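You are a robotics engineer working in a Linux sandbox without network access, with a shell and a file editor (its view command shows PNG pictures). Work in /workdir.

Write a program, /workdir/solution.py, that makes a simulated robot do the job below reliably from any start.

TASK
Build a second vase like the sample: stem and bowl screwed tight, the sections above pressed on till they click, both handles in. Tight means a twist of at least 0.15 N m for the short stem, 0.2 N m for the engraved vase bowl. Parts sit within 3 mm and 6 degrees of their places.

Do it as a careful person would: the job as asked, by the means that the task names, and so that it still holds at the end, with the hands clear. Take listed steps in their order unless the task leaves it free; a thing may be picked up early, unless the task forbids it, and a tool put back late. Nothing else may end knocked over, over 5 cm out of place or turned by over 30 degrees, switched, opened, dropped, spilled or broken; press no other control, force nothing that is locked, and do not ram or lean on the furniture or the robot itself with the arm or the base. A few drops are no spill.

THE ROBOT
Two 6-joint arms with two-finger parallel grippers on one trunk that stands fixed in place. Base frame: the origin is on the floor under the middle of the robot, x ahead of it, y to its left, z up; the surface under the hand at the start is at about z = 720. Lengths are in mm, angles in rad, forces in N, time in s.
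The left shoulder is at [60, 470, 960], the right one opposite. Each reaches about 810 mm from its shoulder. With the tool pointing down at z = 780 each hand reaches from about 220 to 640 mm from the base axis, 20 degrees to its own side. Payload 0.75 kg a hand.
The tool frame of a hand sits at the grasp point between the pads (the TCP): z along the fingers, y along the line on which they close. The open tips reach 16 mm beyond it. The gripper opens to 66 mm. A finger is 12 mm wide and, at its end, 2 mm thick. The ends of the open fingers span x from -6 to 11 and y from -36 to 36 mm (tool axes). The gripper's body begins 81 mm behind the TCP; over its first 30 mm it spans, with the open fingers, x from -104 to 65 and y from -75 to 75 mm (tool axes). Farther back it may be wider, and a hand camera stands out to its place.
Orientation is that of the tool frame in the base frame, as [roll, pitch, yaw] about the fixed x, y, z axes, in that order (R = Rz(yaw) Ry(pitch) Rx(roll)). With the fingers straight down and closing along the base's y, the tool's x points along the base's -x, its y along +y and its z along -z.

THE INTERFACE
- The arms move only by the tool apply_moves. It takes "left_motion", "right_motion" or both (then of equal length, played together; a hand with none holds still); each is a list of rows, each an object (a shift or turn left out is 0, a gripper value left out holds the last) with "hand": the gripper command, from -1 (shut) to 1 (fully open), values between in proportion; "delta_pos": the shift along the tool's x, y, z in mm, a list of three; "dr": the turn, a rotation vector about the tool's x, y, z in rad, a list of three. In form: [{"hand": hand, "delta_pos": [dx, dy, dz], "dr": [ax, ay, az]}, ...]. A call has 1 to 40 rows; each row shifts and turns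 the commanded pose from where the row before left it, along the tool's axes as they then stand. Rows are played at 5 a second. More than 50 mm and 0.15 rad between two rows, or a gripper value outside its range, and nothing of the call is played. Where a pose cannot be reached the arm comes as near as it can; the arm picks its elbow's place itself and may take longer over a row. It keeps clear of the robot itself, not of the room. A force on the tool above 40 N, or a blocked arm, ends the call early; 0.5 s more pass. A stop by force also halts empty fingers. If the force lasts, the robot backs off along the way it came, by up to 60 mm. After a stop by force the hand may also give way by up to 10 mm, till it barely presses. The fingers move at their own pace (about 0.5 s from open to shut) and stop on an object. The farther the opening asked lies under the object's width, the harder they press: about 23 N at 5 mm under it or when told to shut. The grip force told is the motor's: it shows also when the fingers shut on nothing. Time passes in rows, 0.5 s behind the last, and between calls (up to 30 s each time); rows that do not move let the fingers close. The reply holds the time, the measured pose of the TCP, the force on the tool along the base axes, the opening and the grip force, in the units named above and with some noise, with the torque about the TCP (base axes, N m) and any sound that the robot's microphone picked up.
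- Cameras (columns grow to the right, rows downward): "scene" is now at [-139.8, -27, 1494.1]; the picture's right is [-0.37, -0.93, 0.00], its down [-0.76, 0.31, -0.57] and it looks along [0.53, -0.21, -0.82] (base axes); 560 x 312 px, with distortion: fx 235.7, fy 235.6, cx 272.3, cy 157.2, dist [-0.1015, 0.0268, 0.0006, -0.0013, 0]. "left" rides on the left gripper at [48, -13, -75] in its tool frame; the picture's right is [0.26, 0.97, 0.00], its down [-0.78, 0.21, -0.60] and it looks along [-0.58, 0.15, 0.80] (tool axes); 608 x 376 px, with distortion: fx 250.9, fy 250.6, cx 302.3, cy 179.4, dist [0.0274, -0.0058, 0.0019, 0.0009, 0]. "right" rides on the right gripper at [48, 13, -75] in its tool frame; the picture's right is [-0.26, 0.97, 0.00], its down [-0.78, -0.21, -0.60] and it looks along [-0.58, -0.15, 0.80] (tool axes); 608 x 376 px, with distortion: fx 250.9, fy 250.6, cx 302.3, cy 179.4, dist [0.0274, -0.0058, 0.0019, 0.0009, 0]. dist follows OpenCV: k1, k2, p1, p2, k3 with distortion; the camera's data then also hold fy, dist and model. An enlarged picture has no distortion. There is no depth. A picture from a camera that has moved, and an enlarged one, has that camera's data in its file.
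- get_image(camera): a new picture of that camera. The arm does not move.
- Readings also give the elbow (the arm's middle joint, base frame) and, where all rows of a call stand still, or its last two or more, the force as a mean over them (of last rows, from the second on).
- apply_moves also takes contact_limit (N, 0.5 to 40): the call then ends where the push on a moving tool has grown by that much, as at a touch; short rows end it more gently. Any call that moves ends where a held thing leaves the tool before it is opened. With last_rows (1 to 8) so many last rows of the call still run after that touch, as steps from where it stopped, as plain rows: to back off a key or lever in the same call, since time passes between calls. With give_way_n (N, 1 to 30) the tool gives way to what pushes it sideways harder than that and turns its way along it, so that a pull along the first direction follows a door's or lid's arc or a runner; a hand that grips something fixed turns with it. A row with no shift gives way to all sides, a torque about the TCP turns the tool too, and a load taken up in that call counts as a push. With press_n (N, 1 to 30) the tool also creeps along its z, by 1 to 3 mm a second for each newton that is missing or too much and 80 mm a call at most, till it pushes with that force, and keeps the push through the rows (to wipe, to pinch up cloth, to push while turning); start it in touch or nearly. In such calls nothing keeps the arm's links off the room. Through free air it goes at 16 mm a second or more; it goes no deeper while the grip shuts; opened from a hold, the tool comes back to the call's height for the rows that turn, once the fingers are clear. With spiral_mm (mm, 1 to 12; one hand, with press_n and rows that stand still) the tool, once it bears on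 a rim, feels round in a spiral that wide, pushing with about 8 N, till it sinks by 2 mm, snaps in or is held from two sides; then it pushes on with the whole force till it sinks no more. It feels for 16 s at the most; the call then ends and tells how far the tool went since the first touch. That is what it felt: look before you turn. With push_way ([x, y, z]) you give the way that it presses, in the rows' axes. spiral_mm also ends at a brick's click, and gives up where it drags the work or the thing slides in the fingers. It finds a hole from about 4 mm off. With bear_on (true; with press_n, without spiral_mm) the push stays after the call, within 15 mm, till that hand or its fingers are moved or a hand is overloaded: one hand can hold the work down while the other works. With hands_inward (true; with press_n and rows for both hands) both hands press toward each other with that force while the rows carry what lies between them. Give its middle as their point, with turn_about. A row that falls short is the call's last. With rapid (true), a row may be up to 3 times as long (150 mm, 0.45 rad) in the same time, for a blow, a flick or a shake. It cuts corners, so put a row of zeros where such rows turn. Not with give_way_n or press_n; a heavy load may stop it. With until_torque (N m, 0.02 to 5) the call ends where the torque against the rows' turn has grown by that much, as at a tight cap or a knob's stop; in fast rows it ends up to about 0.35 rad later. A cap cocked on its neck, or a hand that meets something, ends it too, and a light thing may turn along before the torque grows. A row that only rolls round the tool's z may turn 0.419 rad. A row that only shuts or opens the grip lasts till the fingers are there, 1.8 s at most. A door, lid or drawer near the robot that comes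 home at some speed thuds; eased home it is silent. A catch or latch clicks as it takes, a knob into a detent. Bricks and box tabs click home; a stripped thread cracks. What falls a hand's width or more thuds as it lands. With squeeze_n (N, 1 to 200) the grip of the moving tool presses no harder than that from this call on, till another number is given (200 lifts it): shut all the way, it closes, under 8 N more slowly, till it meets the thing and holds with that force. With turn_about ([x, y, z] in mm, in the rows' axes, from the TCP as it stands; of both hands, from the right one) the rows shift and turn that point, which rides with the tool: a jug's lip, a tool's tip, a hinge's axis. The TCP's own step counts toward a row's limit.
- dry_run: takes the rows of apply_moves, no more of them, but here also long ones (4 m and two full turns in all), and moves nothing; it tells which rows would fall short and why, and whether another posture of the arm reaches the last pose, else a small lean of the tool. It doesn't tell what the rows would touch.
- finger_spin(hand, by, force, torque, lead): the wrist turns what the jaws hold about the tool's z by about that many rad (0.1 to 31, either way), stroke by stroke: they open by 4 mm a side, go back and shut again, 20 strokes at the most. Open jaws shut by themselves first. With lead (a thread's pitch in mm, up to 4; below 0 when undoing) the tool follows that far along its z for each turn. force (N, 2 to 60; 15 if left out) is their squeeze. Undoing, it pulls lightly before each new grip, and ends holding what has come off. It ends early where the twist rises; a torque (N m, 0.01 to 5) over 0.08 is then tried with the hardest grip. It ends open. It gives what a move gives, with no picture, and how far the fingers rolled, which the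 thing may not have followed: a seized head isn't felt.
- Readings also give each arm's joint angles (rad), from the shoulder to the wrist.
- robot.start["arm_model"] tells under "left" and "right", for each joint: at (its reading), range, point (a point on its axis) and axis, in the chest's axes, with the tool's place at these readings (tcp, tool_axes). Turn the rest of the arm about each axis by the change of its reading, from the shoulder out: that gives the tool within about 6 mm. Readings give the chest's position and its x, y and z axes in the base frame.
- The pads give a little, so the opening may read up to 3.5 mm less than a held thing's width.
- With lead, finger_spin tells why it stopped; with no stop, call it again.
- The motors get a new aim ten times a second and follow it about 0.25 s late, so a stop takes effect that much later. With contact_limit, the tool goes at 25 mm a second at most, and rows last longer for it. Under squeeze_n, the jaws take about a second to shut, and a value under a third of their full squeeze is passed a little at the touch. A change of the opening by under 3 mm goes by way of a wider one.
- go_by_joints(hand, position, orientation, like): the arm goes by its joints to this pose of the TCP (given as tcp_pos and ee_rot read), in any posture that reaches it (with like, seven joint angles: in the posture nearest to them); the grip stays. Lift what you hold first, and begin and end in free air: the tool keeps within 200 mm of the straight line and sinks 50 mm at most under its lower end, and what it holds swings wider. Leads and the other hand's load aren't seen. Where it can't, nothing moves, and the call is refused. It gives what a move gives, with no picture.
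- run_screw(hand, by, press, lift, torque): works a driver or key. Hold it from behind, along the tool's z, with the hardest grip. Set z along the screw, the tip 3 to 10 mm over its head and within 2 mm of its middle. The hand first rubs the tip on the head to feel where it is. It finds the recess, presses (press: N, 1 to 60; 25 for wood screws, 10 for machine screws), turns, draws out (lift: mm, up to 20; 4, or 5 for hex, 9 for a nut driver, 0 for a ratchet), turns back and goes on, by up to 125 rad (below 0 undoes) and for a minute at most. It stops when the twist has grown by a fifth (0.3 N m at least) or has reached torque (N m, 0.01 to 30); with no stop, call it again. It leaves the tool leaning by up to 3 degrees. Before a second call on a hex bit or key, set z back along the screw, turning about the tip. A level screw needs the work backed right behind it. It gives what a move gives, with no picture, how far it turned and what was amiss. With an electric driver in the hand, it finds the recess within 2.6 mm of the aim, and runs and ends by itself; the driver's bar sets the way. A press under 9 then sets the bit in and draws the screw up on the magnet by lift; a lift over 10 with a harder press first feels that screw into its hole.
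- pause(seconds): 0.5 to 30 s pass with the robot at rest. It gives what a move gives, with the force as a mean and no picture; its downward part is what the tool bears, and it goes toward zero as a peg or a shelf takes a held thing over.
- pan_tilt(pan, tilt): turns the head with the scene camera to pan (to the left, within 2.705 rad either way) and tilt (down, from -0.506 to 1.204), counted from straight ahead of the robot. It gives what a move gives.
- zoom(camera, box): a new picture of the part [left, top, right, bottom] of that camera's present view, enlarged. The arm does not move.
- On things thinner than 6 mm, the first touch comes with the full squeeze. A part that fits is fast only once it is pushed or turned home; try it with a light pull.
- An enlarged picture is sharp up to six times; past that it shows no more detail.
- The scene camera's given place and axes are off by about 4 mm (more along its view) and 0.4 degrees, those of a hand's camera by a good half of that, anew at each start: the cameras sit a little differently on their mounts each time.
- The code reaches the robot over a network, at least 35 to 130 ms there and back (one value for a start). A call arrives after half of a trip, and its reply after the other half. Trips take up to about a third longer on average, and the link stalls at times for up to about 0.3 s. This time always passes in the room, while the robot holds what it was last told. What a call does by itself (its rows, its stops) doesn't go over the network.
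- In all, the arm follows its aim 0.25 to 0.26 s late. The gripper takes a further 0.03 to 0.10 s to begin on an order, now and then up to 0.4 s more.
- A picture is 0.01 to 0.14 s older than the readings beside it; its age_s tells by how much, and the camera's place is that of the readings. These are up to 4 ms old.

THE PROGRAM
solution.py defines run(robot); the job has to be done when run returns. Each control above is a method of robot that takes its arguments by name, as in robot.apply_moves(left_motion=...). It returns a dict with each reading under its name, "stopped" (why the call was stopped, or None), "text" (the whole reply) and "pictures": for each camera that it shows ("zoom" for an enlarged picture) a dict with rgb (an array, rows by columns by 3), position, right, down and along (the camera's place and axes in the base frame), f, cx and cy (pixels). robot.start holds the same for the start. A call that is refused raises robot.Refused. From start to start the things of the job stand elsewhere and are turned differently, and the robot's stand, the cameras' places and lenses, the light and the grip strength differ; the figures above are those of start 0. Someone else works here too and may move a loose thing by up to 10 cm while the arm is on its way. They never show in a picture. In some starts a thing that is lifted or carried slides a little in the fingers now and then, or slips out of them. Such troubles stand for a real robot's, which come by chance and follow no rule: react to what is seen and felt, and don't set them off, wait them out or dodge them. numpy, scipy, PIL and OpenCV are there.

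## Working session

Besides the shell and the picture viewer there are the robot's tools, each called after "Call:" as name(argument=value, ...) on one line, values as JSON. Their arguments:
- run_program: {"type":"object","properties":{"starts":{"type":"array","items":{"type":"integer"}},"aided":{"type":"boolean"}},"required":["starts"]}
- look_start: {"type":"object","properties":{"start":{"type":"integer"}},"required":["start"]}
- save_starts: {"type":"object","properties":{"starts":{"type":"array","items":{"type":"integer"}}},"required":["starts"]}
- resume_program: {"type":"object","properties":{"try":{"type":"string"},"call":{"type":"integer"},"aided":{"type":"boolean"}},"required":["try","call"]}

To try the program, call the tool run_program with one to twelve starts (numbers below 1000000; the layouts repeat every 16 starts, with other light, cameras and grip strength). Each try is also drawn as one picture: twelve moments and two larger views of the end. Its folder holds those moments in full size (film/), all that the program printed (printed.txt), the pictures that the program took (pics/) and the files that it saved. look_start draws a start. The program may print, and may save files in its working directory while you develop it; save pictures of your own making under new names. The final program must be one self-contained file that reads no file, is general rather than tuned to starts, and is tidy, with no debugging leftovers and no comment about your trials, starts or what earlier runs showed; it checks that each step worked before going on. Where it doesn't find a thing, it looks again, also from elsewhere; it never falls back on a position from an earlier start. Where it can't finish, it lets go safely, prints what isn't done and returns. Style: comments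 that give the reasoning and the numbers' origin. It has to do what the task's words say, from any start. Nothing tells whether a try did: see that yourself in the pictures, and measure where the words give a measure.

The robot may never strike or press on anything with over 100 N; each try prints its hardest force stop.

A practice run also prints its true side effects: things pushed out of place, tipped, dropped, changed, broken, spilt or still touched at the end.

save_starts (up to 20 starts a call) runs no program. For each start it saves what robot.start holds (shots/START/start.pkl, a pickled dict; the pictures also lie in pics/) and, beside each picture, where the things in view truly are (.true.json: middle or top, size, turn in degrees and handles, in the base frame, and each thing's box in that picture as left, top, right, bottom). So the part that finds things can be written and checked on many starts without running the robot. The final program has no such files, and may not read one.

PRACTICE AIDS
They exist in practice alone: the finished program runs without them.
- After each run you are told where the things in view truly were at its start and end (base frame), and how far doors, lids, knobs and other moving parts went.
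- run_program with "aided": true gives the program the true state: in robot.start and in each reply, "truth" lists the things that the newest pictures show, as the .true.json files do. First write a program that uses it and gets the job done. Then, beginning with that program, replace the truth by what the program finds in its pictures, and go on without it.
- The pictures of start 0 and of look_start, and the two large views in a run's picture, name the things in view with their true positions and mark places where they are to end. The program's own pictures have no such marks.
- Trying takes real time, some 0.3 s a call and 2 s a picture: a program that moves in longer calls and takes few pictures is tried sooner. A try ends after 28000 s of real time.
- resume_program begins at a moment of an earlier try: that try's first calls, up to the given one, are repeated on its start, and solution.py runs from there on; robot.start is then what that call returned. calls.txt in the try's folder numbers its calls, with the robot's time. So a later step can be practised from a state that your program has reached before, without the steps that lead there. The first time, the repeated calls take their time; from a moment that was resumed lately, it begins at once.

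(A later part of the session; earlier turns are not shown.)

Call:
run_program(starts=[74,76,77,78,79,80,81,82,83,84,85,86], aided=true)

```text
start 74: the program ran to its end; ended at 1966 s after 989 calls; force stops 0; side effects: none; picture: runs/038_start74/film.png
truly, at the start (base frame, mm): vase foot middle [437.0, 90.0, 741.0], turned 53.0 degrees; black foot bead middle [239.0, 37.0, 725.0], turned 172.0 degrees; scroll handle middle [292.0, -97.0, 773.0], turned -82.0 degrees; scroll handle middle [237.0, -105.0, 773.0], turned -82.0 degrees; short stem middle [401.0, 187.0, 740.0], turned 153.0 degrees; engraved vase bowl middle [407.0, -30.0, 748.0], turned -25.0 degrees; copper band middle [282.0, 256.0, 731.0], turned 8.0 degrees; lugged shoulder middle [462.0, 316.0, 745.0], turned 24.0 degrees; copper collar middle [328.0, 141.0, 730.0], turned 117.0 degrees; black neck middle [253.0, 186.0, 741.0], turned -65.0 degrees; round knop middle [305.0, 52.0, 734.0], turned -128.0 degrees; fluted mouth middle [365.0, 432.0, 743.0], turned -55.0 degrees; sample vase middle [455.0, -165.0, 864.0], turned -90.0 degrees; handle block middle [264.0, -94.0, 732.0], turned 8.0 degrees; sample sign middle [375.0, -185.0, 733.0], turned -90.0 degrees; spanner middle [570.0, 250.0, 725.0], turned -85.0 degrees
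truly, at the end (base frame, mm): vase foot middle [337.0, 136.0, 741.0], turned 95.0 degrees; black foot bead middle [337.0, 136.0, 747.0], turned 175.0 degrees; scroll handle middle [351.0, 172.0, 905.0], turned 68.0 degrees; scroll handle middle [322.0, 100.0, 905.0], turned -112.0 degrees; short stem middle [337.0, 136.0, 772.0], turned 104.0 degrees; engraved vase bowl middle [337.0, 136.0, 810.0], turned 138.0 degrees; copper band middle [337.0, 136.0, 843.0], turned 118.0 degrees; lugged shoulder middle [337.0, 136.0, 873.0], turned -112.0 degrees; copper collar middle [337.0, 136.0, 902.0], turned -130.0 degrees; black neck middle [337.0, 136.0, 927.0], turned 49.0 degrees; round knop middle [337.0, 136.0, 956.0], turned 172.0 degrees; fluted mouth middle [337.0, 136.0, 986.0], turned 69.0 degrees
drops [2, 8, 10]
162 add ('stem',) Trouble: dropped on purpose
587 add ('knop',) Trouble: dropped on purpose
698 add_handle (1,) Trouble: dropped on purpose
941 add_handle (2,) Trouble: the part does not come to rest over its place
The vase is built.
 989 1966 END real 3476 cpu 190

start 76: the program ran to its end; ended at 1479 s after 754 calls; force stops 0; side effects: none; picture: runs/038_start76/film.png
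truly, at the start (base frame, mm): vase foot middle [374.0, 132.0, 741.0], turned 11.0 degrees; black foot bead middle [288.0, 150.0, 725.0], turned 17.0 degrees; scroll handle middle [358.0, -103.0, 773.0], turned -107.0 degrees; scroll handle middle [304.0, -86.0, 773.0], turned -107.0 degrees; short stem middle [445.0, 243.0, 740.0], turned 109.0 degrees; engraved vase bowl middle [510.0, 185.0, 748.0], turned 2.0 degrees; copper band middle [306.0, 284.0, 731.0], turned -141.0 degrees; lugged shoulder middle [460.0, 442.0, 745.0], turned -176.0 degrees; copper collar middle [536.0, 301.0, 730.0], turned -131.0 degrees; black neck middle [325.0, 466.0, 741.0], turned -164.0 degrees; round knop middle [436.0, 354.0, 734.0], turned 30.0 degrees; fluted mouth middle [309.0, 371.0, 743.0], turned -94.0 degrees; handle block middle [333.0, -88.0, 732.0], turned -17.0 degrees; sample vase middle [505.0, -115.0, 864.0], turned -90.0 degrees; sample sign middle [425.0, -135.0, 733.0], turned -90.0 degrees; spanner middle [620.0, 300.0, 725.0], turned -85.0 degrees
truly, at the end (base frame, mm): vase foot middle [317.0, 93.0, 741.0], turned 11.0 degrees; black foot bead middle [317.0, 93.0, 747.0], turned -34.0 degrees; scroll handle middle [332.0, 129.0, 905.0], turned 67.0 degrees; scroll handle middle [302.0, 58.0, 905.0], turned -113.0 degrees; short stem middle [317.0, 93.0, 772.0], turned 73.0 degrees; engraved vase bowl middle [317.0, 93.0, 810.0], turned 54.0 degrees; copper band middle [317.0, 93.0, 843.0], turned 40.0 degrees; lugged shoulder middle [317.0, 93.0, 873.0], turned -113.0 degrees; copper collar middle [317.0, 93.0, 902.0], turned 81.0 degrees; black neck middle [317.0, 93.0, 927.0], turned -42.0 degrees; round knop middle [317.0, 93.0, 956.0], turned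 167.0 degrees; fluted mouth middle [317.0, 93.0, 986.0], turned 67.0 degrees
drops [6, 1]
71 add ('bead',) Trouble: dropped on purpose
242 add ('bowl',) Trouble: the left arm stopped: stopped in row 21 (left hand): the held thing left the tool; the commanded pose is now the measured one
457 add ('collar',) Trouble: dropped on purpose
The vase is built.
 754 1479 END real 2630 cpu 146

start 77: the program ran to its end; ended at 1629 s after 782 calls; force stops 0; side effects: none; picture: runs/038_start77/film.png
truly, at the start (base frame, mm): vase foot middle [367.0, -48.0, 741.0], turned -113.0 degrees; black foot bead middle [429.0, 76.0, 725.0], turned 122.0 degrees; scroll handle middle [306.0, -264.0, 773.0], turned -80.0 degrees; scroll handle middle [251.0, -274.0, 773.0], turned -80.0 degrees; short stem middle [456.0, -20.0, 740.0], turned -84.0 degrees; engraved vase bowl middle [331.0, -150.0, 748.0], turned -150.0 degrees; copper band middle [332.0, 89.0, 731.0], turned -20.0 degrees; lugged shoulder middle [281.0, 264.0, 745.0], turned -110.0 degrees; copper collar middle [493.0, 65.0, 730.0], turned 6.0 degrees; black neck middle [387.0, 222.0, 741.0], turned -61.0 degrees; round knop middle [297.0, 169.0, 734.0], turned -2.0 degrees; fluted mouth middle [270.0, -33.0, 743.0], turned 34.0 degrees; sample vase middle [455.0, -315.0, 864.0], turned -90.0 degrees; handle block middle [278.0, -262.0, 732.0], turned 10.0 degrees; sample sign middle [375.0, -335.0, 733.0], turned -90.0 degrees; spanner middle [570.0, 100.0, 725.0], turned -85.0 degrees
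truly, at the end (base frame, mm): vase foot middle [327.0, 73.0, 741.0], turned 133.0 degrees; black foot bead middle [327.0, 72.0, 747.0], turned -10.0 degrees; scroll handle middle [306.0, -264.0, 773.0], turned -80.0 degrees; scroll handle middle [251.0, -274.0, 773.0], turned -80.0 degrees; short stem middle [327.0, 73.0, 772.0], turned 141.0 degrees; engraved vase bowl middle [327.0, 73.0, 810.0], turned -122.0 degrees; copper band middle [327.0, 73.0, 843.0], turned -12.0 degrees; lugged shoulder middle [327.0, 73.0, 873.0], turned -114.0 degrees; copper collar middle [327.0, 73.0, 902.0], turned 0.0 degrees; black neck middle [429.0, -17.0, 741.0], turned 151.0 degrees; round knop middle [297.0, 169.0, 734.0], turned -2.0 degrees; fluted mouth middle [270.0, -33.0, 743.0], turned 34.0 degrees; sample vase middle [455.0, -315.0, 864.0], turned -90.0 degrees; sample sign middle [375.0, -335.0, 733.0], turned -90.0 degrees; hammer middle [610.0, -180.0, 736.0], turned -82.0 degrees; handle block middle [278.0, -262.0, 732.0], turned 10.0 degrees
drops [5, 7]
450 add ('shoulder',) Trouble: dropped on purpose
551 add ('neck',) Trouble: dropped on purpose
649 add ('neck',) Trouble: the neck stands 4.8 mm over its seat
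686 add ('neck',) Trouble: something is in the way of the right hand
715 add ('neck',) Trouble: the neck stands 5.1 mm over its seat
ution.py", line 2848, in run
    try: job.persist(*steps[k][1:])
         ~~~~~~~~~~~^^^^^^^^^^^^^^^
  File "solution.py", line 2840, in persist
    Job.persist(s, logged, *args)
    ~~~~~~~~~~~^^^^^^^^^^^^^^^^^^
  File "solution.py", line 2608, in persist
    self.recover((*arguments, 'handle'), afresh=attempt % 4 == 0)
    ~~~~~~~~~~~~^^^^^^^^^^^^^^^^^^^^^^^^^^^^^^^^^^^^^^^^^^^^^^^^^
  File "solution.py", line 2832, in recover
    try: Job.recover(s, *a, **k)
         ~~~~~~~~~~~^^^^^^^^^^^^
  File "solution.py", line 2599, in recover
    self.review()
    ~~~~~~~~~~~^^
  File "solution.py", line 1688, in review
    find(views)
    ~~~~^^^^^^^
  File "solution.py", line 2888, in _capped_tour
    if s.failed > 0 and s.step: raise RuntimeError('cut short: search failed')
                                ^^^^^^^^^^^^^^^^^^^^^^^^^^^^^^^^^^^^^^^^^^^^^^
RuntimeError: cut short: search failed

 782 1629 END real 3004 cpu 129

start 78: the program ran to its end; ended at 2006 s after 968 calls; force stops 0; side effects: none; picture: runs/038_start78/film.png
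truly, at the start (base frame, mm): vase foot middle [224.0, 352.0, 741.0], turned -133.0 degrees; black foot bead middle [228.0, 208.0, 725.0], turned -105.0 degrees; scroll handle middle [364.0, -135.0, 773.0], turned -83.0 degrees; scroll handle middle [309.0, -142.0, 773.0], turned -83.0 degrees; short stem middle [405.0, 102.0, 740.0], turned -105.0 degrees; engraved vase bowl middle [429.0, 20.0, 748.0], turned 156.0 degrees; copper band middle [314.0, 214.0, 731.0], turned -174.0 degrees; lugged shoulder middle [259.0, -7.0, 745.0], turned 17.0 degrees; copper collar middle [480.0, 131.0, 730.0], turned -8.0 degrees; black neck middle [353.0, -6.0, 741.0], turned -164.0 degrees; round knop middle [448.0, -168.0, 734.0], turned 113.0 degrees; fluted mouth middle [398.0, 192.0, 743.0], turned -93.0 degrees; handle block middle [336.0, -131.0, 732.0], turned 7.0 degrees; sample vase middle [455.0, -265.0, 864.0], turned -90.0 degrees; spanner middle [570.0, 150.0, 725.0], turned -85.0 degrees; sample sign middle [375.0, -285.0, 733.0], turned -90.0 degrees
truly, at the end (base frame, mm): vase foot middle [302.0, 99.0, 741.0], turned -89.0 degrees; black foot bead middle [303.0, 99.0, 747.0], turned -74.0 degrees; scroll handle middle [299.0, 60.0, 905.0], turned -95.0 degrees; scroll handle middle [306.0, 138.0, 905.0], turned 85.0 degrees; short stem middle [302.0, 99.0, 772.0], turned -130.0 degrees; engraved vase bowl middle [302.0, 99.0, 810.0], turned -58.0 degrees; copper band middle [302.0, 99.0, 843.0], turned 10.0 degrees; lugged shoulder middle [302.0, 99.0, 873.0], turned 85.0 degrees; copper collar middle [302.0, 99.0, 902.0], turned 170.0 degrees; black neck middle [302.0, 99.0, 927.0], turned 41.0 degrees; round knop middle [302.0, 99.0, 956.0], turned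 -131.0 degrees; fluted mouth middle [302.0, 99.0, 986.0], turned 86.0 degrees; sample vase middle [455.0, -265.0, 864.0], turned -90.0 degrees; sample sign middle [375.0, -285.0, 733.0], turned -90.0 degrees; empty sachet middle [511.0, 602.0, 721.0], its own corners [[512.0, 641.0, 722.0], [504.0, 560.0, 721.0], [549.0, 610.0, 720.0], [549.0, 610.0, 720.0]], 100% lying open
drops [8, 2, 10]
159 add ('stem',) Trouble: dropped on purpose
556 add ('knop',) Trouble: dropped on purpose
670 add_handle (1,) Trouble: dropped on purpose
739 add_handle (1,) Trouble: the fingers stopped at 0 mm instead of 7
854 add_handle (2,) Trouble: something is in the way of the right hand
The vase is built.
 968 2006 END real 3590 cpu 188

start 79: the program ran to its end; ended at 2126 s after 1014 calls; force stops 1, the hardest at 40 N; side effects: none; picture: runs/038_start79/film.png
truly, at the start (base frame, mm): vase foot middle [443.0, 120.0, 741.0], turned 18.0 degrees; black foot bead middle [305.0, -79.0, 725.0], turned 14.0 degrees; scroll handle middle [305.0, -174.0, 773.0], turned -87.0 degrees; scroll handle middle [249.0, -178.0, 773.0], turned -87.0 degrees; short stem middle [401.0, 382.0, 740.0], turned -123.0 degrees; engraved vase bowl middle [425.0, -24.0, 748.0], turned 81.0 degrees; copper band middle [334.0, 146.0, 731.0], turned 70.0 degrees; lugged shoulder middle [462.0, 232.0, 745.0], turned -55.0 degrees; copper collar middle [232.0, 199.0, 730.0], turned 57.0 degrees; black neck middle [306.0, 29.0, 741.0], turned 121.0 degrees; round knop middle [308.0, 266.0, 734.0], turned 133.0 degrees; fluted mouth middle [312.0, 349.0, 743.0], turned 60.0 degrees; sample vase middle [455.0, -215.0, 864.0], turned -90.0 degrees; handle block middle [277.0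, -169.0, 732.0], turned 3.0 degrees; spanner middle [570.0, 200.0, 725.0], turned -85.0 degrees; sample sign middle [375.0, -235.0, 733.0], turned -90.0 degrees
truly, at the end (base frame, mm): vase foot middle [298.0, 46.0, 741.0], turned -140.0 degrees; black foot bead middle [298.0, 46.0, 747.0], turned -114.0 degrees; scroll handle middle [318.0, 13.0, 905.0], turned -60.0 degrees; scroll handle middle [278.0, 80.0, 905.0], turned 120.0 degrees; short stem middle [298.0, 46.0, 772.0], turned -93.0 degrees; engraved vase bowl middle [298.0, 46.0, 810.0], turned 11.0 degrees; copper band middle [298.0, 46.0, 843.0], turned -33.0 degrees; lugged shoulder middle [298.0, 46.0, 873.0], turned 120.0 degrees; copper collar middle [298.0, 46.0, 902.0], turned 30.0 degrees; black neck middle [298.0, 46.0, 927.0], turned 172.0 degrees; round knop middle [298.0, 46.0, 956.0], turned 165.0 degrees; fluted mouth middle [298.0, 46.0, 986.0], turned 76.0 degrees; sample vase middle [455.0, -215.0, 864.0], turned -90.0 degrees
drops [5, 2, 11]
170 add ('stem',) Trouble: dropped on purpose
447 screw ('bowl',) Trouble: the fingers stopped at 57 mm instead of 52
590 add ('shoulder',) Trouble: dropped on purpose
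878 add_handle (2,) Trouble: dropped on purpose
928 add_handle (2,) Trouble: the right arm stopped: stopped in row 3 (right hand): the force on the tool passed its limit at 40 N (the readings are from after the stop); the commanded pose is now the measured one
The vase is built.
1014 2126 END real 3638 cpu 209

start 80: the program ran to its end; ended at 1928 s after 882 calls; force stops 0; side effects: tv mouth on the floor; tv band was dropped, not set down; tv mouth was dropped, not set down; picture: runs/038_start80/film.png
truly, at the start (base frame, mm): vase foot middle [467.0, -12.0, 741.0], turned -84.0 degrees; black foot bead middle [481.0, 95.0, 725.0], turned 109.0 degrees; scroll handle middle [519.0, -257.0, 773.0], turned -98.0 degrees; scroll handle middle [464.0, -249.0, 773.0], turned -98.0 degrees; short stem middle [477.0, -99.0, 740.0], turned 179.0 degrees; engraved vase bowl middle [626.0, -154.0, 748.0], turned -176.0 degrees; copper band middle [375.0, 28.0, 731.0], turned 85.0 degrees; lugged shoulder middle [562.0, 83.0, 745.0], turned 176.0 degrees; copper collar middle [543.0, 6.0, 730.0], turned 76.0 degrees; black neck middle [503.0, 227.0, 741.0], turned 90.0 degrees; round knop middle [406.0, -152.0, 734.0], turned 1.0 degrees; fluted mouth middle [548.0, 166.0, 743.0], turned -94.0 degrees; handle block middle [493.0, -246.0, 732.0], turned -8.0 degrees; sample vase middle [605.0, -315.0, 864.0], turned -90.0 degrees; spanner middle [720.0, 100.0, 725.0], turned -85.0 degrees; sample sign middle [525.0, -335.0, 733.0], turned -90.0 degrees
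truly, at the end (base frame, mm): vase foot middle [386.0, 120.0, 741.0], turned -151.0 degrees; black foot bead middle [385.0, 120.0, 747.0], turned -5.0 degrees; scroll handle middle [519.0, -257.0, 773.0], turned -98.0 degrees; scroll handle middle [464.0, -249.0, 773.0], turned -98.0 degrees; short stem middle [386.0, 120.0, 772.0], turned 111.0 degrees; engraved vase bowl middle [386.0, 120.0, 810.0], turned -158.0 degrees; copper band middle [386.0, 120.0, 843.0], turned 151.0 degrees; lugged shoulder middle [386.0, 120.0, 873.0], turned -116.0 degrees; copper collar middle [386.0, 120.0, 902.0], turned 173.0 degrees; black neck middle [386.0, 120.0, 927.0], turned 61.0 degrees; round knop middle [386.0, 120.0, 956.0], turned 130.0 degrees; fluted mouth middle [364.0, -33.0, 18.0], turned -112.0 degrees; sample vase middle [605.0, -315.0, 864.0], turned -90.0 degrees; sample sign middle [525.0, -335.0, 733.0], turned -90.0 degrees; handle block middle [493.0, -246.0, 732.0], turned -8.0 degrees; hammer middle [760.0, -180.0, 736.0], turned -82.0 degrees
drops [4, 9, 11]
131 add ('stem',) Trouble: something is in the way of the right hand
134 add ('stem',) Trouble: the right arm cannot reach its place
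415 add ('band',) Trouble: dropped on purpose
608 add ('neck',) Trouble: the fingers stopped at 0 mm instead of 23
682 add ('knop',) Trouble: the pictures do not show the vase and its part where they should be
688 add ('knop',) Trouble: the pictures do not show the vase and its part where they should be
731 add ('mouth',) Trouble: dropped on purpose
771 add ('mouth',) Trouble: the left arm stopped: stopped in row 5 (left hand): the held thing left the tool; the commanded pose is now the measured one
833 add ('mouth',) Trouble: the right hand does not meet the table
ution.py", line 2848, in run
    try: job.persist(*steps[k][1:])
         ~~~~~~~~~~~^^^^^^^^^^^^^^^
  File "solution.py", line 2840, in persist
    Job.persist(s, logged, *args)
    ~~~~~~~~~~~^^^^^^^^^^^^^^^^^^
  File "solution.py", line 2608, in persist
    self.recover((*arguments, 'handle'), afresh=attempt % 4 == 0)
    ~~~~~~~~~~~~^^^^^^^^^^^^^^^^^^^^^^^^^^^^^^^^^^^^^^^^^^^^^^^^^
  File "solution.py", line 2832, in recover
    try: Job.recover(s, *a, **k)
         ~~~~~~~~~~~^^^^^^^^^^^^
  File "solution.py", line 2599, in recover
    self.review()
    ~~~~~~~~~~~^^
  File "solution.py", line 1688, in review
    find(views)
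    ~~~~^^^^^^^
  File "solution.py", line 2888, in _capped_tour
    if s.failed > 0 and s.step: raise RuntimeError('cut short: search failed')
                                ^^^^^^^^^^^^^^^^^^^^^^^^^^^^^^^^^^^^^^^^^^^^^^
RuntimeError: cut short: search failed

 882 1928 END real 3253 cpu 173

start 81: the program ran to its end; ended at 2436 s after 1200 calls; force stops 0; side effects: none; picture: runs/038_start81/film.png
truly, at the start (base frame, mm): vase foot middle [375.0, -125.0, 741.0], turned 25.0 degrees; black foot bead middle [597.0, -67.0, 725.0], turned -107.0 degrees; scroll handle middle [436.0, -258.0, 773.0], turned -94.0 degrees; scroll handle middle [380.0, -254.0, 773.0], turned -94.0 degrees; short stem middle [462.0, 48.0, 740.0], turned -71.0 degrees; engraved vase bowl middle [562.0, -201.0, 748.0], turned 84.0 degrees; copper band middle [386.0, 24.0, 731.0], turned -52.0 degrees; lugged shoulder middle [405.0, 253.0, 745.0], turned 40.0 degrees; copper collar middle [531.0, 121.0, 730.0], turned 89.0 degrees; black neck middle [438.0, 173.0, 741.0], turned -13.0 degrees; round knop middle [358.0, -329.0, 734.0], turned -109.0 degrees; fluted mouth middle [481.0, -71.0, 743.0], turned 156.0 degrees; sample vase middle [555.0, -315.0, 864.0], turned -90.0 degrees; handle block middle [409.0, -249.0, 732.0], turned -4.0 degrees; sample sign middle [475.0, -335.0, 733.0], turned -90.0 degrees; hammer middle [710.0, -180.0, 736.0], turned -82.0 degrees
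truly, at the end (base frame, mm): vase foot middle [387.0, 106.0, 741.0], turned -108.0 degrees; black foot bead middle [387.0, 106.0, 747.0], turned -144.0 degrees; scroll handle middle [356.0, 129.0, 905.0], turned 143.0 degrees; scroll handle middle [419.0, 83.0, 905.0], turned -37.0 degrees; short stem middle [387.0, 106.0, 772.0], turned -126.0 degrees; engraved vase bowl middle [387.0, 106.0, 810.0], turned -157.0 degrees; copper band middle [387.0, 106.0, 843.0], turned 8.0 degrees; lugged shoulder middle [387.0, 106.0, 873.0], turned 143.0 degrees; copper collar middle [387.0, 106.0, 902.0], turned 171.0 degrees; black neck middle [387.0, 106.0, 927.0], turned -27.0 degrees; round knop middle [387.0, 106.0, 956.0], turned -110.0 degrees; fluted mouth middle [387.0, 106.0, 986.0], turned -37.0 degrees; sample vase middle [555.0, -315.0, 864.0], turned -90.0 degrees; sample sign middle [475.0, -335.0, 733.0], turned -90.0 degrees
drops [9, 6, 11]
138 add ('bead',) Trouble: the left hand lost its load
561 add ('collar',) Trouble: dropped on purpose
760 add ('mouth',) Trouble: dropped on purpose
850 add ('mouth',) Trouble: the mouth stands 2.1 mm over its seat
876 add ('mouth',) Trouble: something is in the way of the left hand
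896 add ('mouth',) Trouble: something is in the way of the left hand
972 add ('mouth',) Trouble: something is in the way of the left hand
1018 add_handle (1,) Trouble: the right arm cannot reach its place
1102 add_handle (2,) Trouble: dropped on purpose
The vase is built.
1200 2436 END real 4143 cpu 216

start 82: the program ran to its end; ended at 1598 s after 748 calls; force stops 0; side effects: tv mouth on the floor; picture: runs/038_start82/film.png
truly, at the start (base frame, mm): vase foot middle [522.0, 40.0, 741.0], turned -105.0 degrees; black foot bead middle [336.0, -266.0, 725.0], turned 67.0 degrees; scroll handle middle [439.0, -132.0, 773.0], turned -117.0 degrees; scroll handle middle [389.0, -107.0, 773.0], turned -117.0 degrees; short stem middle [407.0, 40.0, 740.0], turned -83.0 degrees; engraved vase bowl middle [532.0, -89.0, 748.0], turned -120.0 degrees; copper band middle [323.0, 73.0, 731.0], turned -84.0 degrees; lugged shoulder middle [374.0, 284.0, 745.0], turned 25.0 degrees; copper collar middle [436.0, -21.0, 730.0], turned -113.0 degrees; black neck middle [563.0, 345.0, 741.0], turned -119.0 degrees; round knop middle [463.0, 211.0, 734.0], turned -129.0 degrees; fluted mouth middle [321.0, 197.0, 743.0], turned -87.0 degrees; handle block middle [418.0, -113.0, 732.0], turned -27.0 degrees; sample vase middle [555.0, -215.0, 864.0], turned -90.0 degrees; sample sign middle [475.0, -235.0, 733.0], turned -90.0 degrees; spanner middle [670.0, 200.0, 725.0], turned -85.0 degrees
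truly, at the end (base frame, mm): vase foot middle [325.0, 94.0, 741.0], turned 72.0 degrees; black foot bead middle [326.0, 94.0, 747.0], turned 79.0 degrees; scroll handle middle [439.0, -132.0, 773.0], turned -117.0 degrees; scroll handle middle [389.0, -107.0, 773.0], turned -117.0 degrees; short stem middle [325.0, 94.0, 772.0], turned 170.0 degrees; engraved vase bowl middle [325.0, 94.0, 810.0], turned -101.0 degrees; copper band middle [325.0, 94.0, 843.0], turned -126.0 degrees; lugged shoulder middle [325.0, 94.0, 873.0], turned 66.0 degrees; copper collar middle [325.0, 94.0, 902.0], turned -101.0 degrees; black neck middle [325.0, 94.0, 927.0], turned -156.0 degrees; round knop middle [325.0, 94.0, 956.0], turned -151.0 degrees; handle block middle [418.0, -113.0, 732.0], turned -27.0 degrees
drops [2, 1, 10]
97 add ('bead',) Trouble: dropped on purpose
177 add ('stem',) Trouble: dropped on purpose
697 add ('mouth',) Trouble: the left arm stopped: stopped in row 16 (left hand): the held thing left the tool; the commanded pose is now the measured one
ution.py", line 2848, in run
    try: job.persist(*steps[k][1:])
         ~~~~~~~~~~~^^^^^^^^^^^^^^^
  File "solution.py", line 2840, in persist
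    Job.persist(s, logged, *args)
    ~~~~~~~~~~~^^^^^^^^^^^^^^^^^^
  File "solution.py", line 2608, in persist
    self.recover((*arguments, 'handle'), afresh=attempt % 4 == 0)
    ~~~~~~~~~~~~^^^^^^^^^^^^^^^^^^^^^^^^^^^^^^^^^^^^^^^^^^^^^^^^^
  File "solution.py", line 2832, in recover
    try: Job.recover(s, *a, **k)
         ~~~~~~~~~~~^^^^^^^^^^^^
  File "solution.py", line 2599, in recover
    self.review()
    ~~~~~~~~~~~^^
  File "solution.py", line 1688, in review
    find(views)
    ~~~~^^^^^^^
  File "solution.py", line 2888, in _capped_tour
    if s.failed > 0 and s.step: raise RuntimeError('cut short: search failed')
                                ^^^^^^^^^^^^^^^^^^^^^^^^^^^^^^^^^^^^^^^^^^^^^^
RuntimeError: cut short: search failed

 748 1598 END real 2692 cpu 128

start 83: the program ran to its end; ended at 1544 s after 782 calls; force stops 0; side effects: none; picture: runs/038_start83/film.png
truly, at the start (base frame, mm): vase foot middle [514.0, 129.0, 741.0], turned -98.0 degrees; black foot bead middle [309.0, 87.0, 725.0], turned -171.0 degrees; scroll handle middle [357.0, -77.0, 773.0], turned -113.0 degrees; scroll handle middle [306.0, -54.0, 773.0], turned -113.0 degrees; short stem middle [265.0, 186.0, 740.0], turned -132.0 degrees; engraved vase bowl middle [326.0, -204.0, 748.0], turned -176.0 degrees; copper band middle [424.0, 104.0, 731.0], turned -172.0 degrees; lugged shoulder middle [387.0, 238.0, 745.0], turned 10.0 degrees; copper collar middle [516.0, 311.0, 730.0], turned 99.0 degrees; black neck middle [512.0, 56.0, 741.0], turned -65.0 degrees; round knop middle [437.0, 35.0, 734.0], turned -18.0 degrees; fluted mouth middle [357.0, 367.0, 743.0], turned -163.0 degrees; sample vase middle [505.0, -165.0, 864.0], turned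 -90.0 degrees; handle block middle [334.0, -59.0, 732.0], turned -23.0 degrees; sample sign middle [425.0, -185.0, 733.0], turned -90.0 degrees; spanner middle [620.0, 250.0, 725.0], turned -85.0 degrees
truly, at the end (base frame, mm): vase foot middle [301.0, 113.0, 741.0], turned -25.0 degrees; black foot bead middle [301.0, 113.0, 747.0], turned -70.0 degrees; scroll handle middle [329.0, 87.0, 729.0], turned 121.0 degrees; scroll handle middle [305.0, -53.0, 773.0], turned -112.0 degrees; short stem middle [301.0, 113.0, 772.0], turned -63.0 degrees; engraved vase bowl middle [301.0, 113.0, 810.0], turned 153.0 degrees; copper band middle [301.0, 113.0, 843.0], turned 64.0 degrees; lugged shoulder middle [301.0, 113.0, 873.0], turned -43.0 degrees; copper collar middle [301.0, 113.0, 902.0], turned -57.0 degrees; black neck middle [301.0, 113.0, 927.0], turned 171.0 degrees; round knop middle [301.0, 113.0, 956.0], turned -143.0 degrees; fluted mouth middle [301.0, 113.0, 986.0], turned 47.0 degrees
drops [5, 9, 10]
431 add ('shoulder',) Trouble: dropped on purpose
633 add ('mouth',) Trouble: the left arm stopped: stopped in row 10 (left hand): the held thing left the tool; the commanded pose is now the measured one
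700 add_handle (1,) Trouble: dropped on purpose
769 add_handle (1,) Trouble: the right arm stopped: stopped in row 2 (left hand): the held thing left the tool; the commanded pose is now the measured one
771 add_handle (1,) Trouble: the left hand lost its load
ution.py", line 2848, in run
    try: job.persist(*steps[k][1:])
         ~~~~~~~~~~~^^^^^^^^^^^^^^^
  File "solution.py", line 2840, in persist
    Job.persist(s, logged, *args)
    ~~~~~~~~~~~^^^^^^^^^^^^^^^^^^
  File "solution.py", line 2608, in persist
    self.recover((*arguments, 'handle'), afresh=attempt % 4 == 0)
    ~~~~~~~~~~~~^^^^^^^^^^^^^^^^^^^^^^^^^^^^^^^^^^^^^^^^^^^^^^^^^
  File "solution.py", line 2832, in recover
    try: Job.recover(s, *a, **k)
         ~~~~~~~~~~~^^^^^^^^^^^^
  File "solution.py", line 2599, in recover
    self.review()
    ~~~~~~~~~~~^^
  File "solution.py", line 1688, in review
    find(views)
    ~~~~^^^^^^^
  File "solution.py", line 2888, in _capped_tour
    if s.failed > 0 and s.step: raise RuntimeError('cut short: search failed')
                                ^^^^^^^^^^^^^^^^^^^^^^^^^^^^^^^^^^^^^^^^^^^^^^
RuntimeError: cut short: search failed

 782 1544 END real 2655 cpu 146

start 84: the program ran to its end; ended at 1300 s after 632 calls; force stops 0; side effects: none; picture: runs/038_start84/film.png
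truly, at the start (base frame, mm): vase foot middle [542.0, -60.0, 741.0], turned -98.0 degrees; black foot bead middle [369.0, -150.0, 725.0], turned 7.0 degrees; scroll handle middle [412.0, -259.0, 773.0], turned -68.0 degrees; scroll handle middle [360.0, -280.0, 773.0], turned -68.0 degrees; short stem middle [472.0, 12.0, 740.0], turned 69.0 degrees; engraved vase bowl middle [523.0, -163.0, 748.0], turned -157.0 degrees; copper band middle [460.0, 148.0, 731.0], turned -164.0 degrees; lugged shoulder middle [564.0, 64.0, 745.0], turned 175.0 degrees; copper collar middle [583.0, 152.0, 730.0], turned -131.0 degrees; black neck middle [342.0, 173.0, 741.0], turned 10.0 degrees; round knop middle [444.0, -106.0, 734.0], turned 89.0 degrees; fluted mouth middle [423.0, 284.0, 743.0], turned 82.0 degrees; sample vase middle [555.0, -315.0, 864.0], turned -90.0 degrees; handle block middle [383.0, -263.0, 732.0], turned 22.0 degrees; sample sign middle [475.0, -335.0, 733.0], turned -90.0 degrees; spanner middle [670.0, 100.0, 725.0], turned -85.0 degrees
truly, at the end (base frame, mm): vase foot middle [361.0, 105.0, 741.0], turned 151.0 degrees; black foot bead middle [361.0, 105.0, 747.0], turned 69.0 degrees; scroll handle middle [412.0, -259.0, 773.0], turned -68.0 degrees; scroll handle middle [360.0, -280.0, 773.0], turned -68.0 degrees; short stem middle [361.0, 105.0, 772.0], turned -80.0 degrees; engraved vase bowl middle [361.0, 105.0, 810.0], turned -154.0 degrees; copper band middle [361.0, 105.0, 843.0], turned -101.0 degrees; lugged shoulder middle [361.0, 105.0, 873.0], turned 59.0 degrees; copper collar middle [361.0, 105.0, 902.0], turned -154.0 degrees; black neck middle [61.0, 170.0, 57.0], turned 37.0 degrees; round knop middle [444.0, -106.0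, 734.0], turned 89.0 degrees; fluted mouth middle [423.0, 284.0, 743.0], turned 82.0 degrees; sample vase middle [555.0, -315.0, 864.0], turned -90.0 degrees; sample sign middle [475.0, -335.0, 733.0], turned -90.0 degrees; hammer middle [710.0, -180.0, 736.0], turned -82.0 degrees; handle block middle [383.0, -263.0, 732.0], turned 22.0 degrees
drops [1, 7]
105 add ('bead',) Trouble: dropped on purpose
584 add ('neck',) Trouble: dropped on purpose
ution.py", line 2848, in run
    try: job.persist(*steps[k][1:])
         ~~~~~~~~~~~^^^^^^^^^^^^^^^
  File "solution.py", line 2840, in persist
    Job.persist(s, logged, *args)
    ~~~~~~~~~~~^^^^^^^^^^^^^^^^^^
  File "solution.py", line 2608, in persist
    self.recover((*arguments, 'handle'), afresh=attempt % 4 == 0)
    ~~~~~~~~~~~~^^^^^^^^^^^^^^^^^^^^^^^^^^^^^^^^^^^^^^^^^^^^^^^^^
  File "solution.py", line 2832, in recover
    try: Job.recover(s, *a, **k)
         ~~~~~~~~~~~^^^^^^^^^^^^
  File "solution.py", line 2599, in recover
    self.review()
    ~~~~~~~~~~~^^
  File "solution.py", line 1688, in review
    find(views)
    ~~~~^^^^^^^
  File "solution.py", line 2888, in _capped_tour
    if s.failed > 0 and s.step: raise RuntimeError('cut short: search failed')
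                                ^^^^^^^^^^^^^^^^^^^^^^^^^^^^^^^^^^^^^^^^^^^^^^
RuntimeError: cut short: search failed

 632 1300 END real 2181 cpu 99

start 85: the program ran to its end; ended at 1729 s after 782 calls; force stops 0; side effects: none; picture: runs/038_start85/film.png
truly, at the start (base frame, mm): vase foot middle [481.0, 83.0, 741.0], turned 111.0 degrees; black foot bead middle [394.0, -99.0, 725.0], turned 18.0 degrees; scroll handle middle [439.0, -17.0, 773.0], turned -74.0 degrees; scroll handle middle [385.0, -32.0, 773.0], turned -74.0 degrees; short stem middle [373.0, 114.0, 740.0], turned 153.0 degrees; engraved vase bowl middle [514.0, 314.0, 748.0], turned 9.0 degrees; copper band middle [269.0, 177.0, 731.0], turned 57.0 degrees; lugged shoulder middle [417.0, 272.0, 745.0], turned -104.0 degrees; copper collar middle [509.0, 230.0, 730.0], turned -83.0 degrees; black neck middle [405.0, 361.0, 741.0], turned -127.0 degrees; round knop middle [290.0, 284.0, 734.0], turned -80.0 degrees; fluted mouth middle [300.0, 406.0, 743.0], turned -80.0 degrees; sample vase middle [505.0, -165.0, 864.0], turned -90.0 degrees; handle block middle [410.0, -18.0, 732.0], turned 16.0 degrees; sample sign middle [425.0, -185.0, 733.0], turned -90.0 degrees; spanner middle [620.0, 250.0, 725.0], turned -85.0 degrees
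truly, at the end (base frame, mm): vase foot middle [287.0, 75.0, 741.0], turned 151.0 degrees; black foot bead middle [286.0, 74.0, 747.0], turned 34.0 degrees; scroll handle middle [394.0, -207.0, 734.0], turned -86.0 degrees; scroll handle middle [299.0, 112.0, 905.0], turned 72.0 degrees; short stem middle [287.0, 75.0, 772.0], turned 166.0 degrees; engraved vase bowl middle [287.0, 75.0, 810.0], turned 98.0 degrees; copper band middle [287.0, 75.0, 843.0], turned -143.0 degrees; lugged shoulder middle [287.0, 75.0, 873.0], turned -108.0 degrees; copper collar middle [287.0, 75.0, 902.0], turned 65.0 degrees; black neck middle [287.0, 75.0, 927.0], turned 21.0 degrees; round knop middle [287.0, 75.0, 956.0], turned 83.0 degrees; fluted mouth middle [287.0, 75.0, 986.0], turned 72.0 degrees
truly, parts that move: vice screw bar turns from 0 (shut) to 200 (open) degrees: 0 at the start, 0 to 0 on the way, 0 at the end
drops [5, 3, 11]
233 add ('bowl',) Trouble: dropped on purpose
420 add ('shoulder',) Trouble: dropped on purpose
644 add_handle (1,) Trouble: the right arm cannot reach its place
720 add_handle (2,) Trouble: dropped on purpose
ution.py", line 2848, in run
    try: job.persist(*steps[k][1:])
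         ~~~~~~~~~~~^^^^^^^^^^^^^^^
  File "solution.py", line 2840, in persist
    Job.persist(s, logged, *args)
    ~~~~~~~~~~~^^^^^^^^^^^^^^^^^^
  File "solution.py", line 2608, in persist
    self.recover((*arguments, 'handle'), afresh=attempt % 4 == 0)
    ~~~~~~~~~~~~^^^^^^^^^^^^^^^^^^^^^^^^^^^^^^^^^^^^^^^^^^^^^^^^^
  File "solution.py", line 2832, in recover
    try: Job.recover(s, *a, **k)
         ~~~~~~~~~~~^^^^^^^^^^^^
  File "solution.py", line 2599, in recover
    self.review()
    ~~~~~~~~~~~^^
  File "solution.py", line 1688, in review
    find(views)
    ~~~~^^^^^^^
  File "solution.py", line 2888, in _capped_tour
    if s.failed > 0 and s.step: raise RuntimeError('cut short: search failed')
                                ^^^^^^^^^^^^^^^^^^^^^^^^^^^^^^^^^^^^^^^^^^^^^^
RuntimeError: cut short: search failed

 782 1729 END real 2984 cpu 189

start 86: the program ran to its end; ended at 1968 s after 919 calls; force stops 0; side effects: none; picture: runs/038_start86/film.png
truly, at the start (base frame, mm): vase foot middle [422.0, -29.0, 741.0], turned -85.0 degrees; black foot bead middle [399.0, -195.0, 725.0], turned -94.0 degrees; scroll handle middle [322.0, -221.0, 773.0], turned -76.0 degrees; scroll handle middle [268.0, -235.0, 773.0], turned -76.0 degrees; short stem middle [283.0, 6.0, 740.0], turned -4.0 degrees; engraved vase bowl middle [420.0, -127.0, 748.0], turned 86.0 degrees; copper band middle [312.0, -127.0, 731.0], turned 6.0 degrees; lugged shoulder middle [381.0, 164.0, 745.0], turned 25.0 degrees; copper collar middle [319.0, -50.0, 730.0], turned 99.0 degrees; black neck middle [389.0, 39.0, 741.0], turned -113.0 degrees; round knop middle [224.0, -66.0, 734.0], turned -141.0 degrees; fluted mouth middle [276.0, 149.0,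 743.0], turned 166.0 degrees; sample vase middle [455.0, -315.0, 864.0], turned -90.0 degrees; sample sign middle [375.0, -335.0, 733.0], turned -90.0 degrees; handle block middle [293.0, -221.0, 732.0], turned 14.0 degrees; hammer middle [610.0, -180.0, 736.0], turned -82.0 degrees
truly, at the end (base frame, mm): vase foot middle [275.0, 122.0, 741.0], turned -39.0 degrees; black foot bead middle [275.0, 122.0, 747.0], turned 115.0 degrees; scroll handle middle [271.0, 84.0, 905.0], turned -94.0 degrees; scroll handle middle [278.0, 161.0, 905.0], turned 85.0 degrees; short stem middle [275.0, 122.0, 772.0], turned -8.0 degrees; engraved vase bowl middle [275.0, 122.0, 810.0], turned -120.0 degrees; copper band middle [275.0, 122.0, 843.0], turned 8.0 degrees; lugged shoulder middle [275.0, 122.0, 873.0], turned 85.0 degrees; copper collar middle [275.0, 122.0, 902.0], turned -63.0 degrees; black neck middle [275.0, 122.0, 927.0], turned 54.0 degrees; round knop middle [275.0, 122.0, 956.0], turned 160.0 degrees; fluted mouth middle [275.0, 122.0, 986.0], turned -5.0 degrees; sample vase middle [455.0, -315.0, 864.0], turned -90.0 degrees; sample sign middle [375.0, -335.0, 733.0], turned -90.0 degrees; empty sachet middle [511.0, 552.0, 721.0], its own corners [[512.0, 591.0, 722.0], [504.0, 510.0, 721.0], [549.0, 560.0, 720.0], [549.0, 560.0, 720.0]], 100% lying open
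drops [8, 7, 10]
533 add ('neck',) Trouble: dropped on purpose
606 add ('knop',) Trouble: dropped on purpose
714 add_handle (1,) Trouble: dropped on purpose
The vase is built.
 919 1968 END real 3549 cpu 168
```

```bash
cd /workdir; for s in 82 83 80; do echo "== $s"; awk '/STEP 12/{f=1} /STEP 13/{f=0} f' runs/038_start$s/log.txt | grep -v 'confirm\|seek found \[\]\|settle\|watch\|track' | cut -c1-190 | head -$([ $s = 80 ] && echo 50 || echo 9); done; echo; grep -h 'of 52.1' runs/03[78]_*/log.txt | grep -v 'hold.*29[0-9]\.' | awk '{printf "%s ", $5}'; echo; grep -h -B3 'TROUBLE.*\(left the tool\|lost its load\)' runs/029_*/log.txt runs/03[1268]_*/log.txt | grep 'close gap\|skim' | cut -c1-100 | head -50
```

```text
== 82
 686 1373 STEP 12 put on the mouth real 2363
 686 1373   take mouth left lean -0.00 cost 0.8
 693 1389       lower 13.3 [-0.19  0.78  0.4 ] F [0.  0.5 1.7]
 694 1390       close gap 53.7 of 52.1 hold [ 4.77 -0.54 53.18]
 695 1392       skim 81 load height 22 max 276 end 270
 696 1396 # apply_moves heard: thud, thud, thud | stopped in row 16 (left hand): the held thing left the tool; the commanded pose is now the measured one
 697 1397  TROUBLE the left arm stopped: stopped in row 16 (left hand): the held thing left the tool; the commanded pose is now the measured one play < send < follow < travel < _dropping < g
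 697 1397  RECOVER
 708 1417    on top set() match 0.00
== 83
 621 1179 STEP 12 put on the mouth real 2018
 621 1179   take mouth left lean -0.00 cost 0.2
 629 1193       lower 13.5 [-0.85  0.2  -0.95] F [ 0.5 -0.3  1.2]
 630 1195       close gap 53.8 of 52.1 hold [ 2.34  0.06 51.89]
 631 1197       skim 90 load height 25 max 280 end 274
 632 1199 # apply_moves stopped in row 10 (left hand): the held thing left the tool; the commanded pose is now the measured one
 633 1200  TROUBLE the left arm stopped: stopped in row 10 (left hand): the held thing left the tool; the commanded pose is now the measured one play < send < follow < _dropping < go < come_
 633 1200  RECOVER
 644 1218    seek found [('mouth', [370.0, 364.0, 743.0], 'tilt 0')] missing []
== 80
 710 1449 STEP 12 put on the mouth real 2455
 710 1449   take mouth left lean -0.00 cost 0.1
 724 1481       lower 14.0 [-0.41 -0.26 -0.11] F [ 1.2 -0.8  1. ]
 725 1482       close gap 53.9 of 52.1 hold [ 3.31  0.64 52.56]
 728 1494       skim 59 load height 22 max 280 end 274
 729 1500  DROP 9 [417. 144. 998.] vase [381. 125. 722.]
 730 1502 # apply_moves heard: thud
 731 1504  TROUBLE dropped on purpose _dropping < go < come_over < insert < add < logged
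 731 1504  RECOVER
 738 1512    on top set() match 0.00
 740 1533    seek found [('mouth', [523.0, 181.0, 738.0], 'tilt 71')] missing []
 740 1533   examine mouth {'centre': [529.0, 175.0, 738.0], 'yaw': -147.0, 'tilt': 69}
 747 1557    joint 3 views 0.92@69 0.78@71 0.09@67 0.07@72 0.05@66 0.05@65 0.04@67
 747 1557    seek found [('mouth', [525.0, 179.0, 742.0], 'tilt 69')] missing []
 747 1557   take mouth left lean 1.41 cost 3.8
 767 1599       lower 41.6 [-1.94 -0.01  0.24] F [-5.5  2.5  0.5]
 769 1602       close gap 19.4 of 19.5 hold [11.41 -0.61 15.94]
 770 1603 # apply_moves stopped in row 5 (left hand): the held thing left the tool; the commanded pose is now the measured one
 771 1604  TROUBLE the left arm stopped: stopped in row 5 (left hand): the held thing left the tool; the commanded pose is now the measured one play < send < follow < retreat < rise < take
 771 1604  RECOVER
 781 1618    on top set() match 0.00
 783 1642    seek found [('mouth', [519.0, 174.0, 740.0], 'tilt 69')] missing []
 783 1642   examine mouth {'centre': [524.0, 167.0, 738.0], 'yaw': 149.0, 'tilt': 69}
 787 1651    joint 2 views 0.94@69 0.94@69 0.10@69 0.08@62 0.05@71 0.05@71 0.05@68
 787 1651    seek found [('mouth', [519.0, 175.0, 741.0], 'tilt 69')] missing []
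 787 1651   take mouth left lean -1.41 cost 4.4
 797 1670       lower 40.7 [-3.19  0.57 -0.42] F [-4.   2.3  0.8]
 799 1673       close gap 22.3 of 19.5 hold [-6.61 -2.22 12.78]
 800 1674   hand_over mouth from left
 801 1674       regard 0.98 [0.81 2.81 1.58] [ 4.2 -0.5 -1.4]
 801 1674    meeting cost 3.6 [293.99 -38.76 961.82] [ 0.95 -0.16 -0.27]
 801 1674       skim 158 load height 27 max 236 end 236
 805 1698       regard 0.93 [ 0.02 -0.09 -0.22] [ 0.1 -0.1 -0. ]
 808 1706       disagree [ 0.06  0.25 -3.4 ] [ 0.1 -0.6  0.4] change [ 0.06  0.25 -3.4 ] last 0.70 [183. 126.]
 811 1711       disagree [ 0.08  0.81 -3.39] [-0.  -0.8  0.7] change [0.02 0.57 0.02] last 0.69 [174. 114.]
 814 1714       disagree [ 0.22  0.64 -4.02] [ 0.2 -0.2  0.4] change [ 0.15 -0.18 -0.64] last 0.65 [217. 136.]
 817 1719       close gap 52.1 of 52.1 hold [32.78 -0.41 41.21]
 822 1736       regard 0.98 [-0.08 -0.91 -0.02] [ 1.7 -0.6 -1.2]
 822 1736       skim 118 load height 236 max 236 end 45
 825 1750       regard 0.97 [-0.1   0.03  0.09] [-0.1 -0.1 -0.1]
 833 1759  TROUBLE the right hand does not meet the table touch_down < touch_down < put < put < move < set_aside
 833 1759  RECOVER
 834 1761 # apply_moves heard: thud, thud
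 843 1774    on top set() match 0.00
 882 1928    truth of missing mouth {'name': 'fluted mouth', 'centre': [364.0, -33.0, 18.0], 'size': [55.0, 55.0, 45.0], 'yaw': -112.0, 'tilt': 69, 'foot_top_z': [-26.0, 62.0]}
 882 1928 END real 3253 cpu 173

52.0 50.4 52.7 53.7 54.1 52.8 52.7 52.4 51.8 54.0 54.0 53.8 52.3 53.3 52.9 52.9 53.2 53.7 53.9 52.1 52.5 52.8 52.6 53.7 53.8 54.0 52.8 51.8 53.9 
 421  794       close gap 57.7 of 57.4 hold [ 4.33  0.77 19.61]
 468  883       close gap 30.5 of 30.7 hold [ 0.21 -0.71 18.13]
 169  343       close gap 27.1 of 26.7 hold [ 0.92  0.21 26.84]
 480  873       close gap 30.1 of 30.7 hold [ 2.98 -1.69 17.04]
  63  185       close gap 7.1 of 7.0 hold [ 9.88  0.32 40.07]
  64  186       skim 72 load height 9 max 47 end 45
 161  384       close gap 26.6 of 26.7 hold [ 3.3  -0.18 24.18]
 162  385       skim 53 load height 15 max 67 end 65
 917 1768       close gap 6.9 of 7.3 hold [46.41  0.7  74.51]
 798 1528       close gap 54.4 of 52.1 hold [  2.01  -1.12 297.38]
 693 1287       close gap 54.2 of 52.1 hold [  4.     2.49 297.93]
  49  153       close gap 6.8 of 7.0 hold [23.58 -1.14 35.26]
  50  154       skim 39 load height 1 max 74 end 45
 255  534       close gap 57.5 of 56.6 hold [17.43 -0.49 54.2 ]
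 399  808       close gap 56.8 of 57.4 hold [ 3.49  0.01 19.07]
 400  809       skim 70 load height 18 max 165 end 158
 589 1176       close gap 53.7 of 52.1 hold [ 2.92 -0.04 53.04]
 590 1178       skim 51 load height 20 max 280 end 274
 113  312       close gap 35.9 of 35.3 hold [ 8.05 -5.52 18.5 ]
 114  314       skim 88 load height 17 max 59 end 45
 997 2175       close gap 54.2 of 52.1 hold [  3.42   0.59 296.38]
  90  243       skim 39 load height 14 max 73 end 65
  66  203       close gap 6.1 of 7.0 hold [15.45 -0.78 38.75]
  67  205       skim 33 load height 6 max 74 end 45
 246  508       close gap 56.9 of 56.6 hold [16.79  0.2  53.63]
 248  517       skim 91 load height 20 max 100 end 95
 649 1284       skim 114 load height 39 max 179 end 179
 804 1662       skim 98 load height 40 max 180 end 180
 513 1026       close gap 29.9 of 28.8 hold [ 1.9   1.21 22.04]
 514 1028       skim 83 load height 20 max 253 end 252
 542 1099       close gap 29.6 of 28.8 hold [-0.22  0.62 22.43]
 239  485       close gap 56.6 of 56.6 hold [ 3.79  0.68 55.67]
 240  487       skim 54 load height 13 max 99 end 94
 769 1602       close gap 19.4 of 19.5 hold [11.41 -0.61 15.94]
 137  338       close gap 36.0 of 35.3 hold [ 4.54 -0.26 19.46]
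 694 1390       close gap 53.7 of 52.1 hold [ 4.77 -0.54 53.18]
 695 1392       skim 81 load height 22 max 276 end 270
 630 1195       close gap 53.8 of 52.1 hold [ 2.34  0.06 51.89]
 631 1197       skim 90 load height 25 max 280 end 274
 767 1508       close gap 6.8 of 7.3 hold [40.46  0.4  77.49]
 770 1512       skim 115 load height 268 max 313 end 180
```

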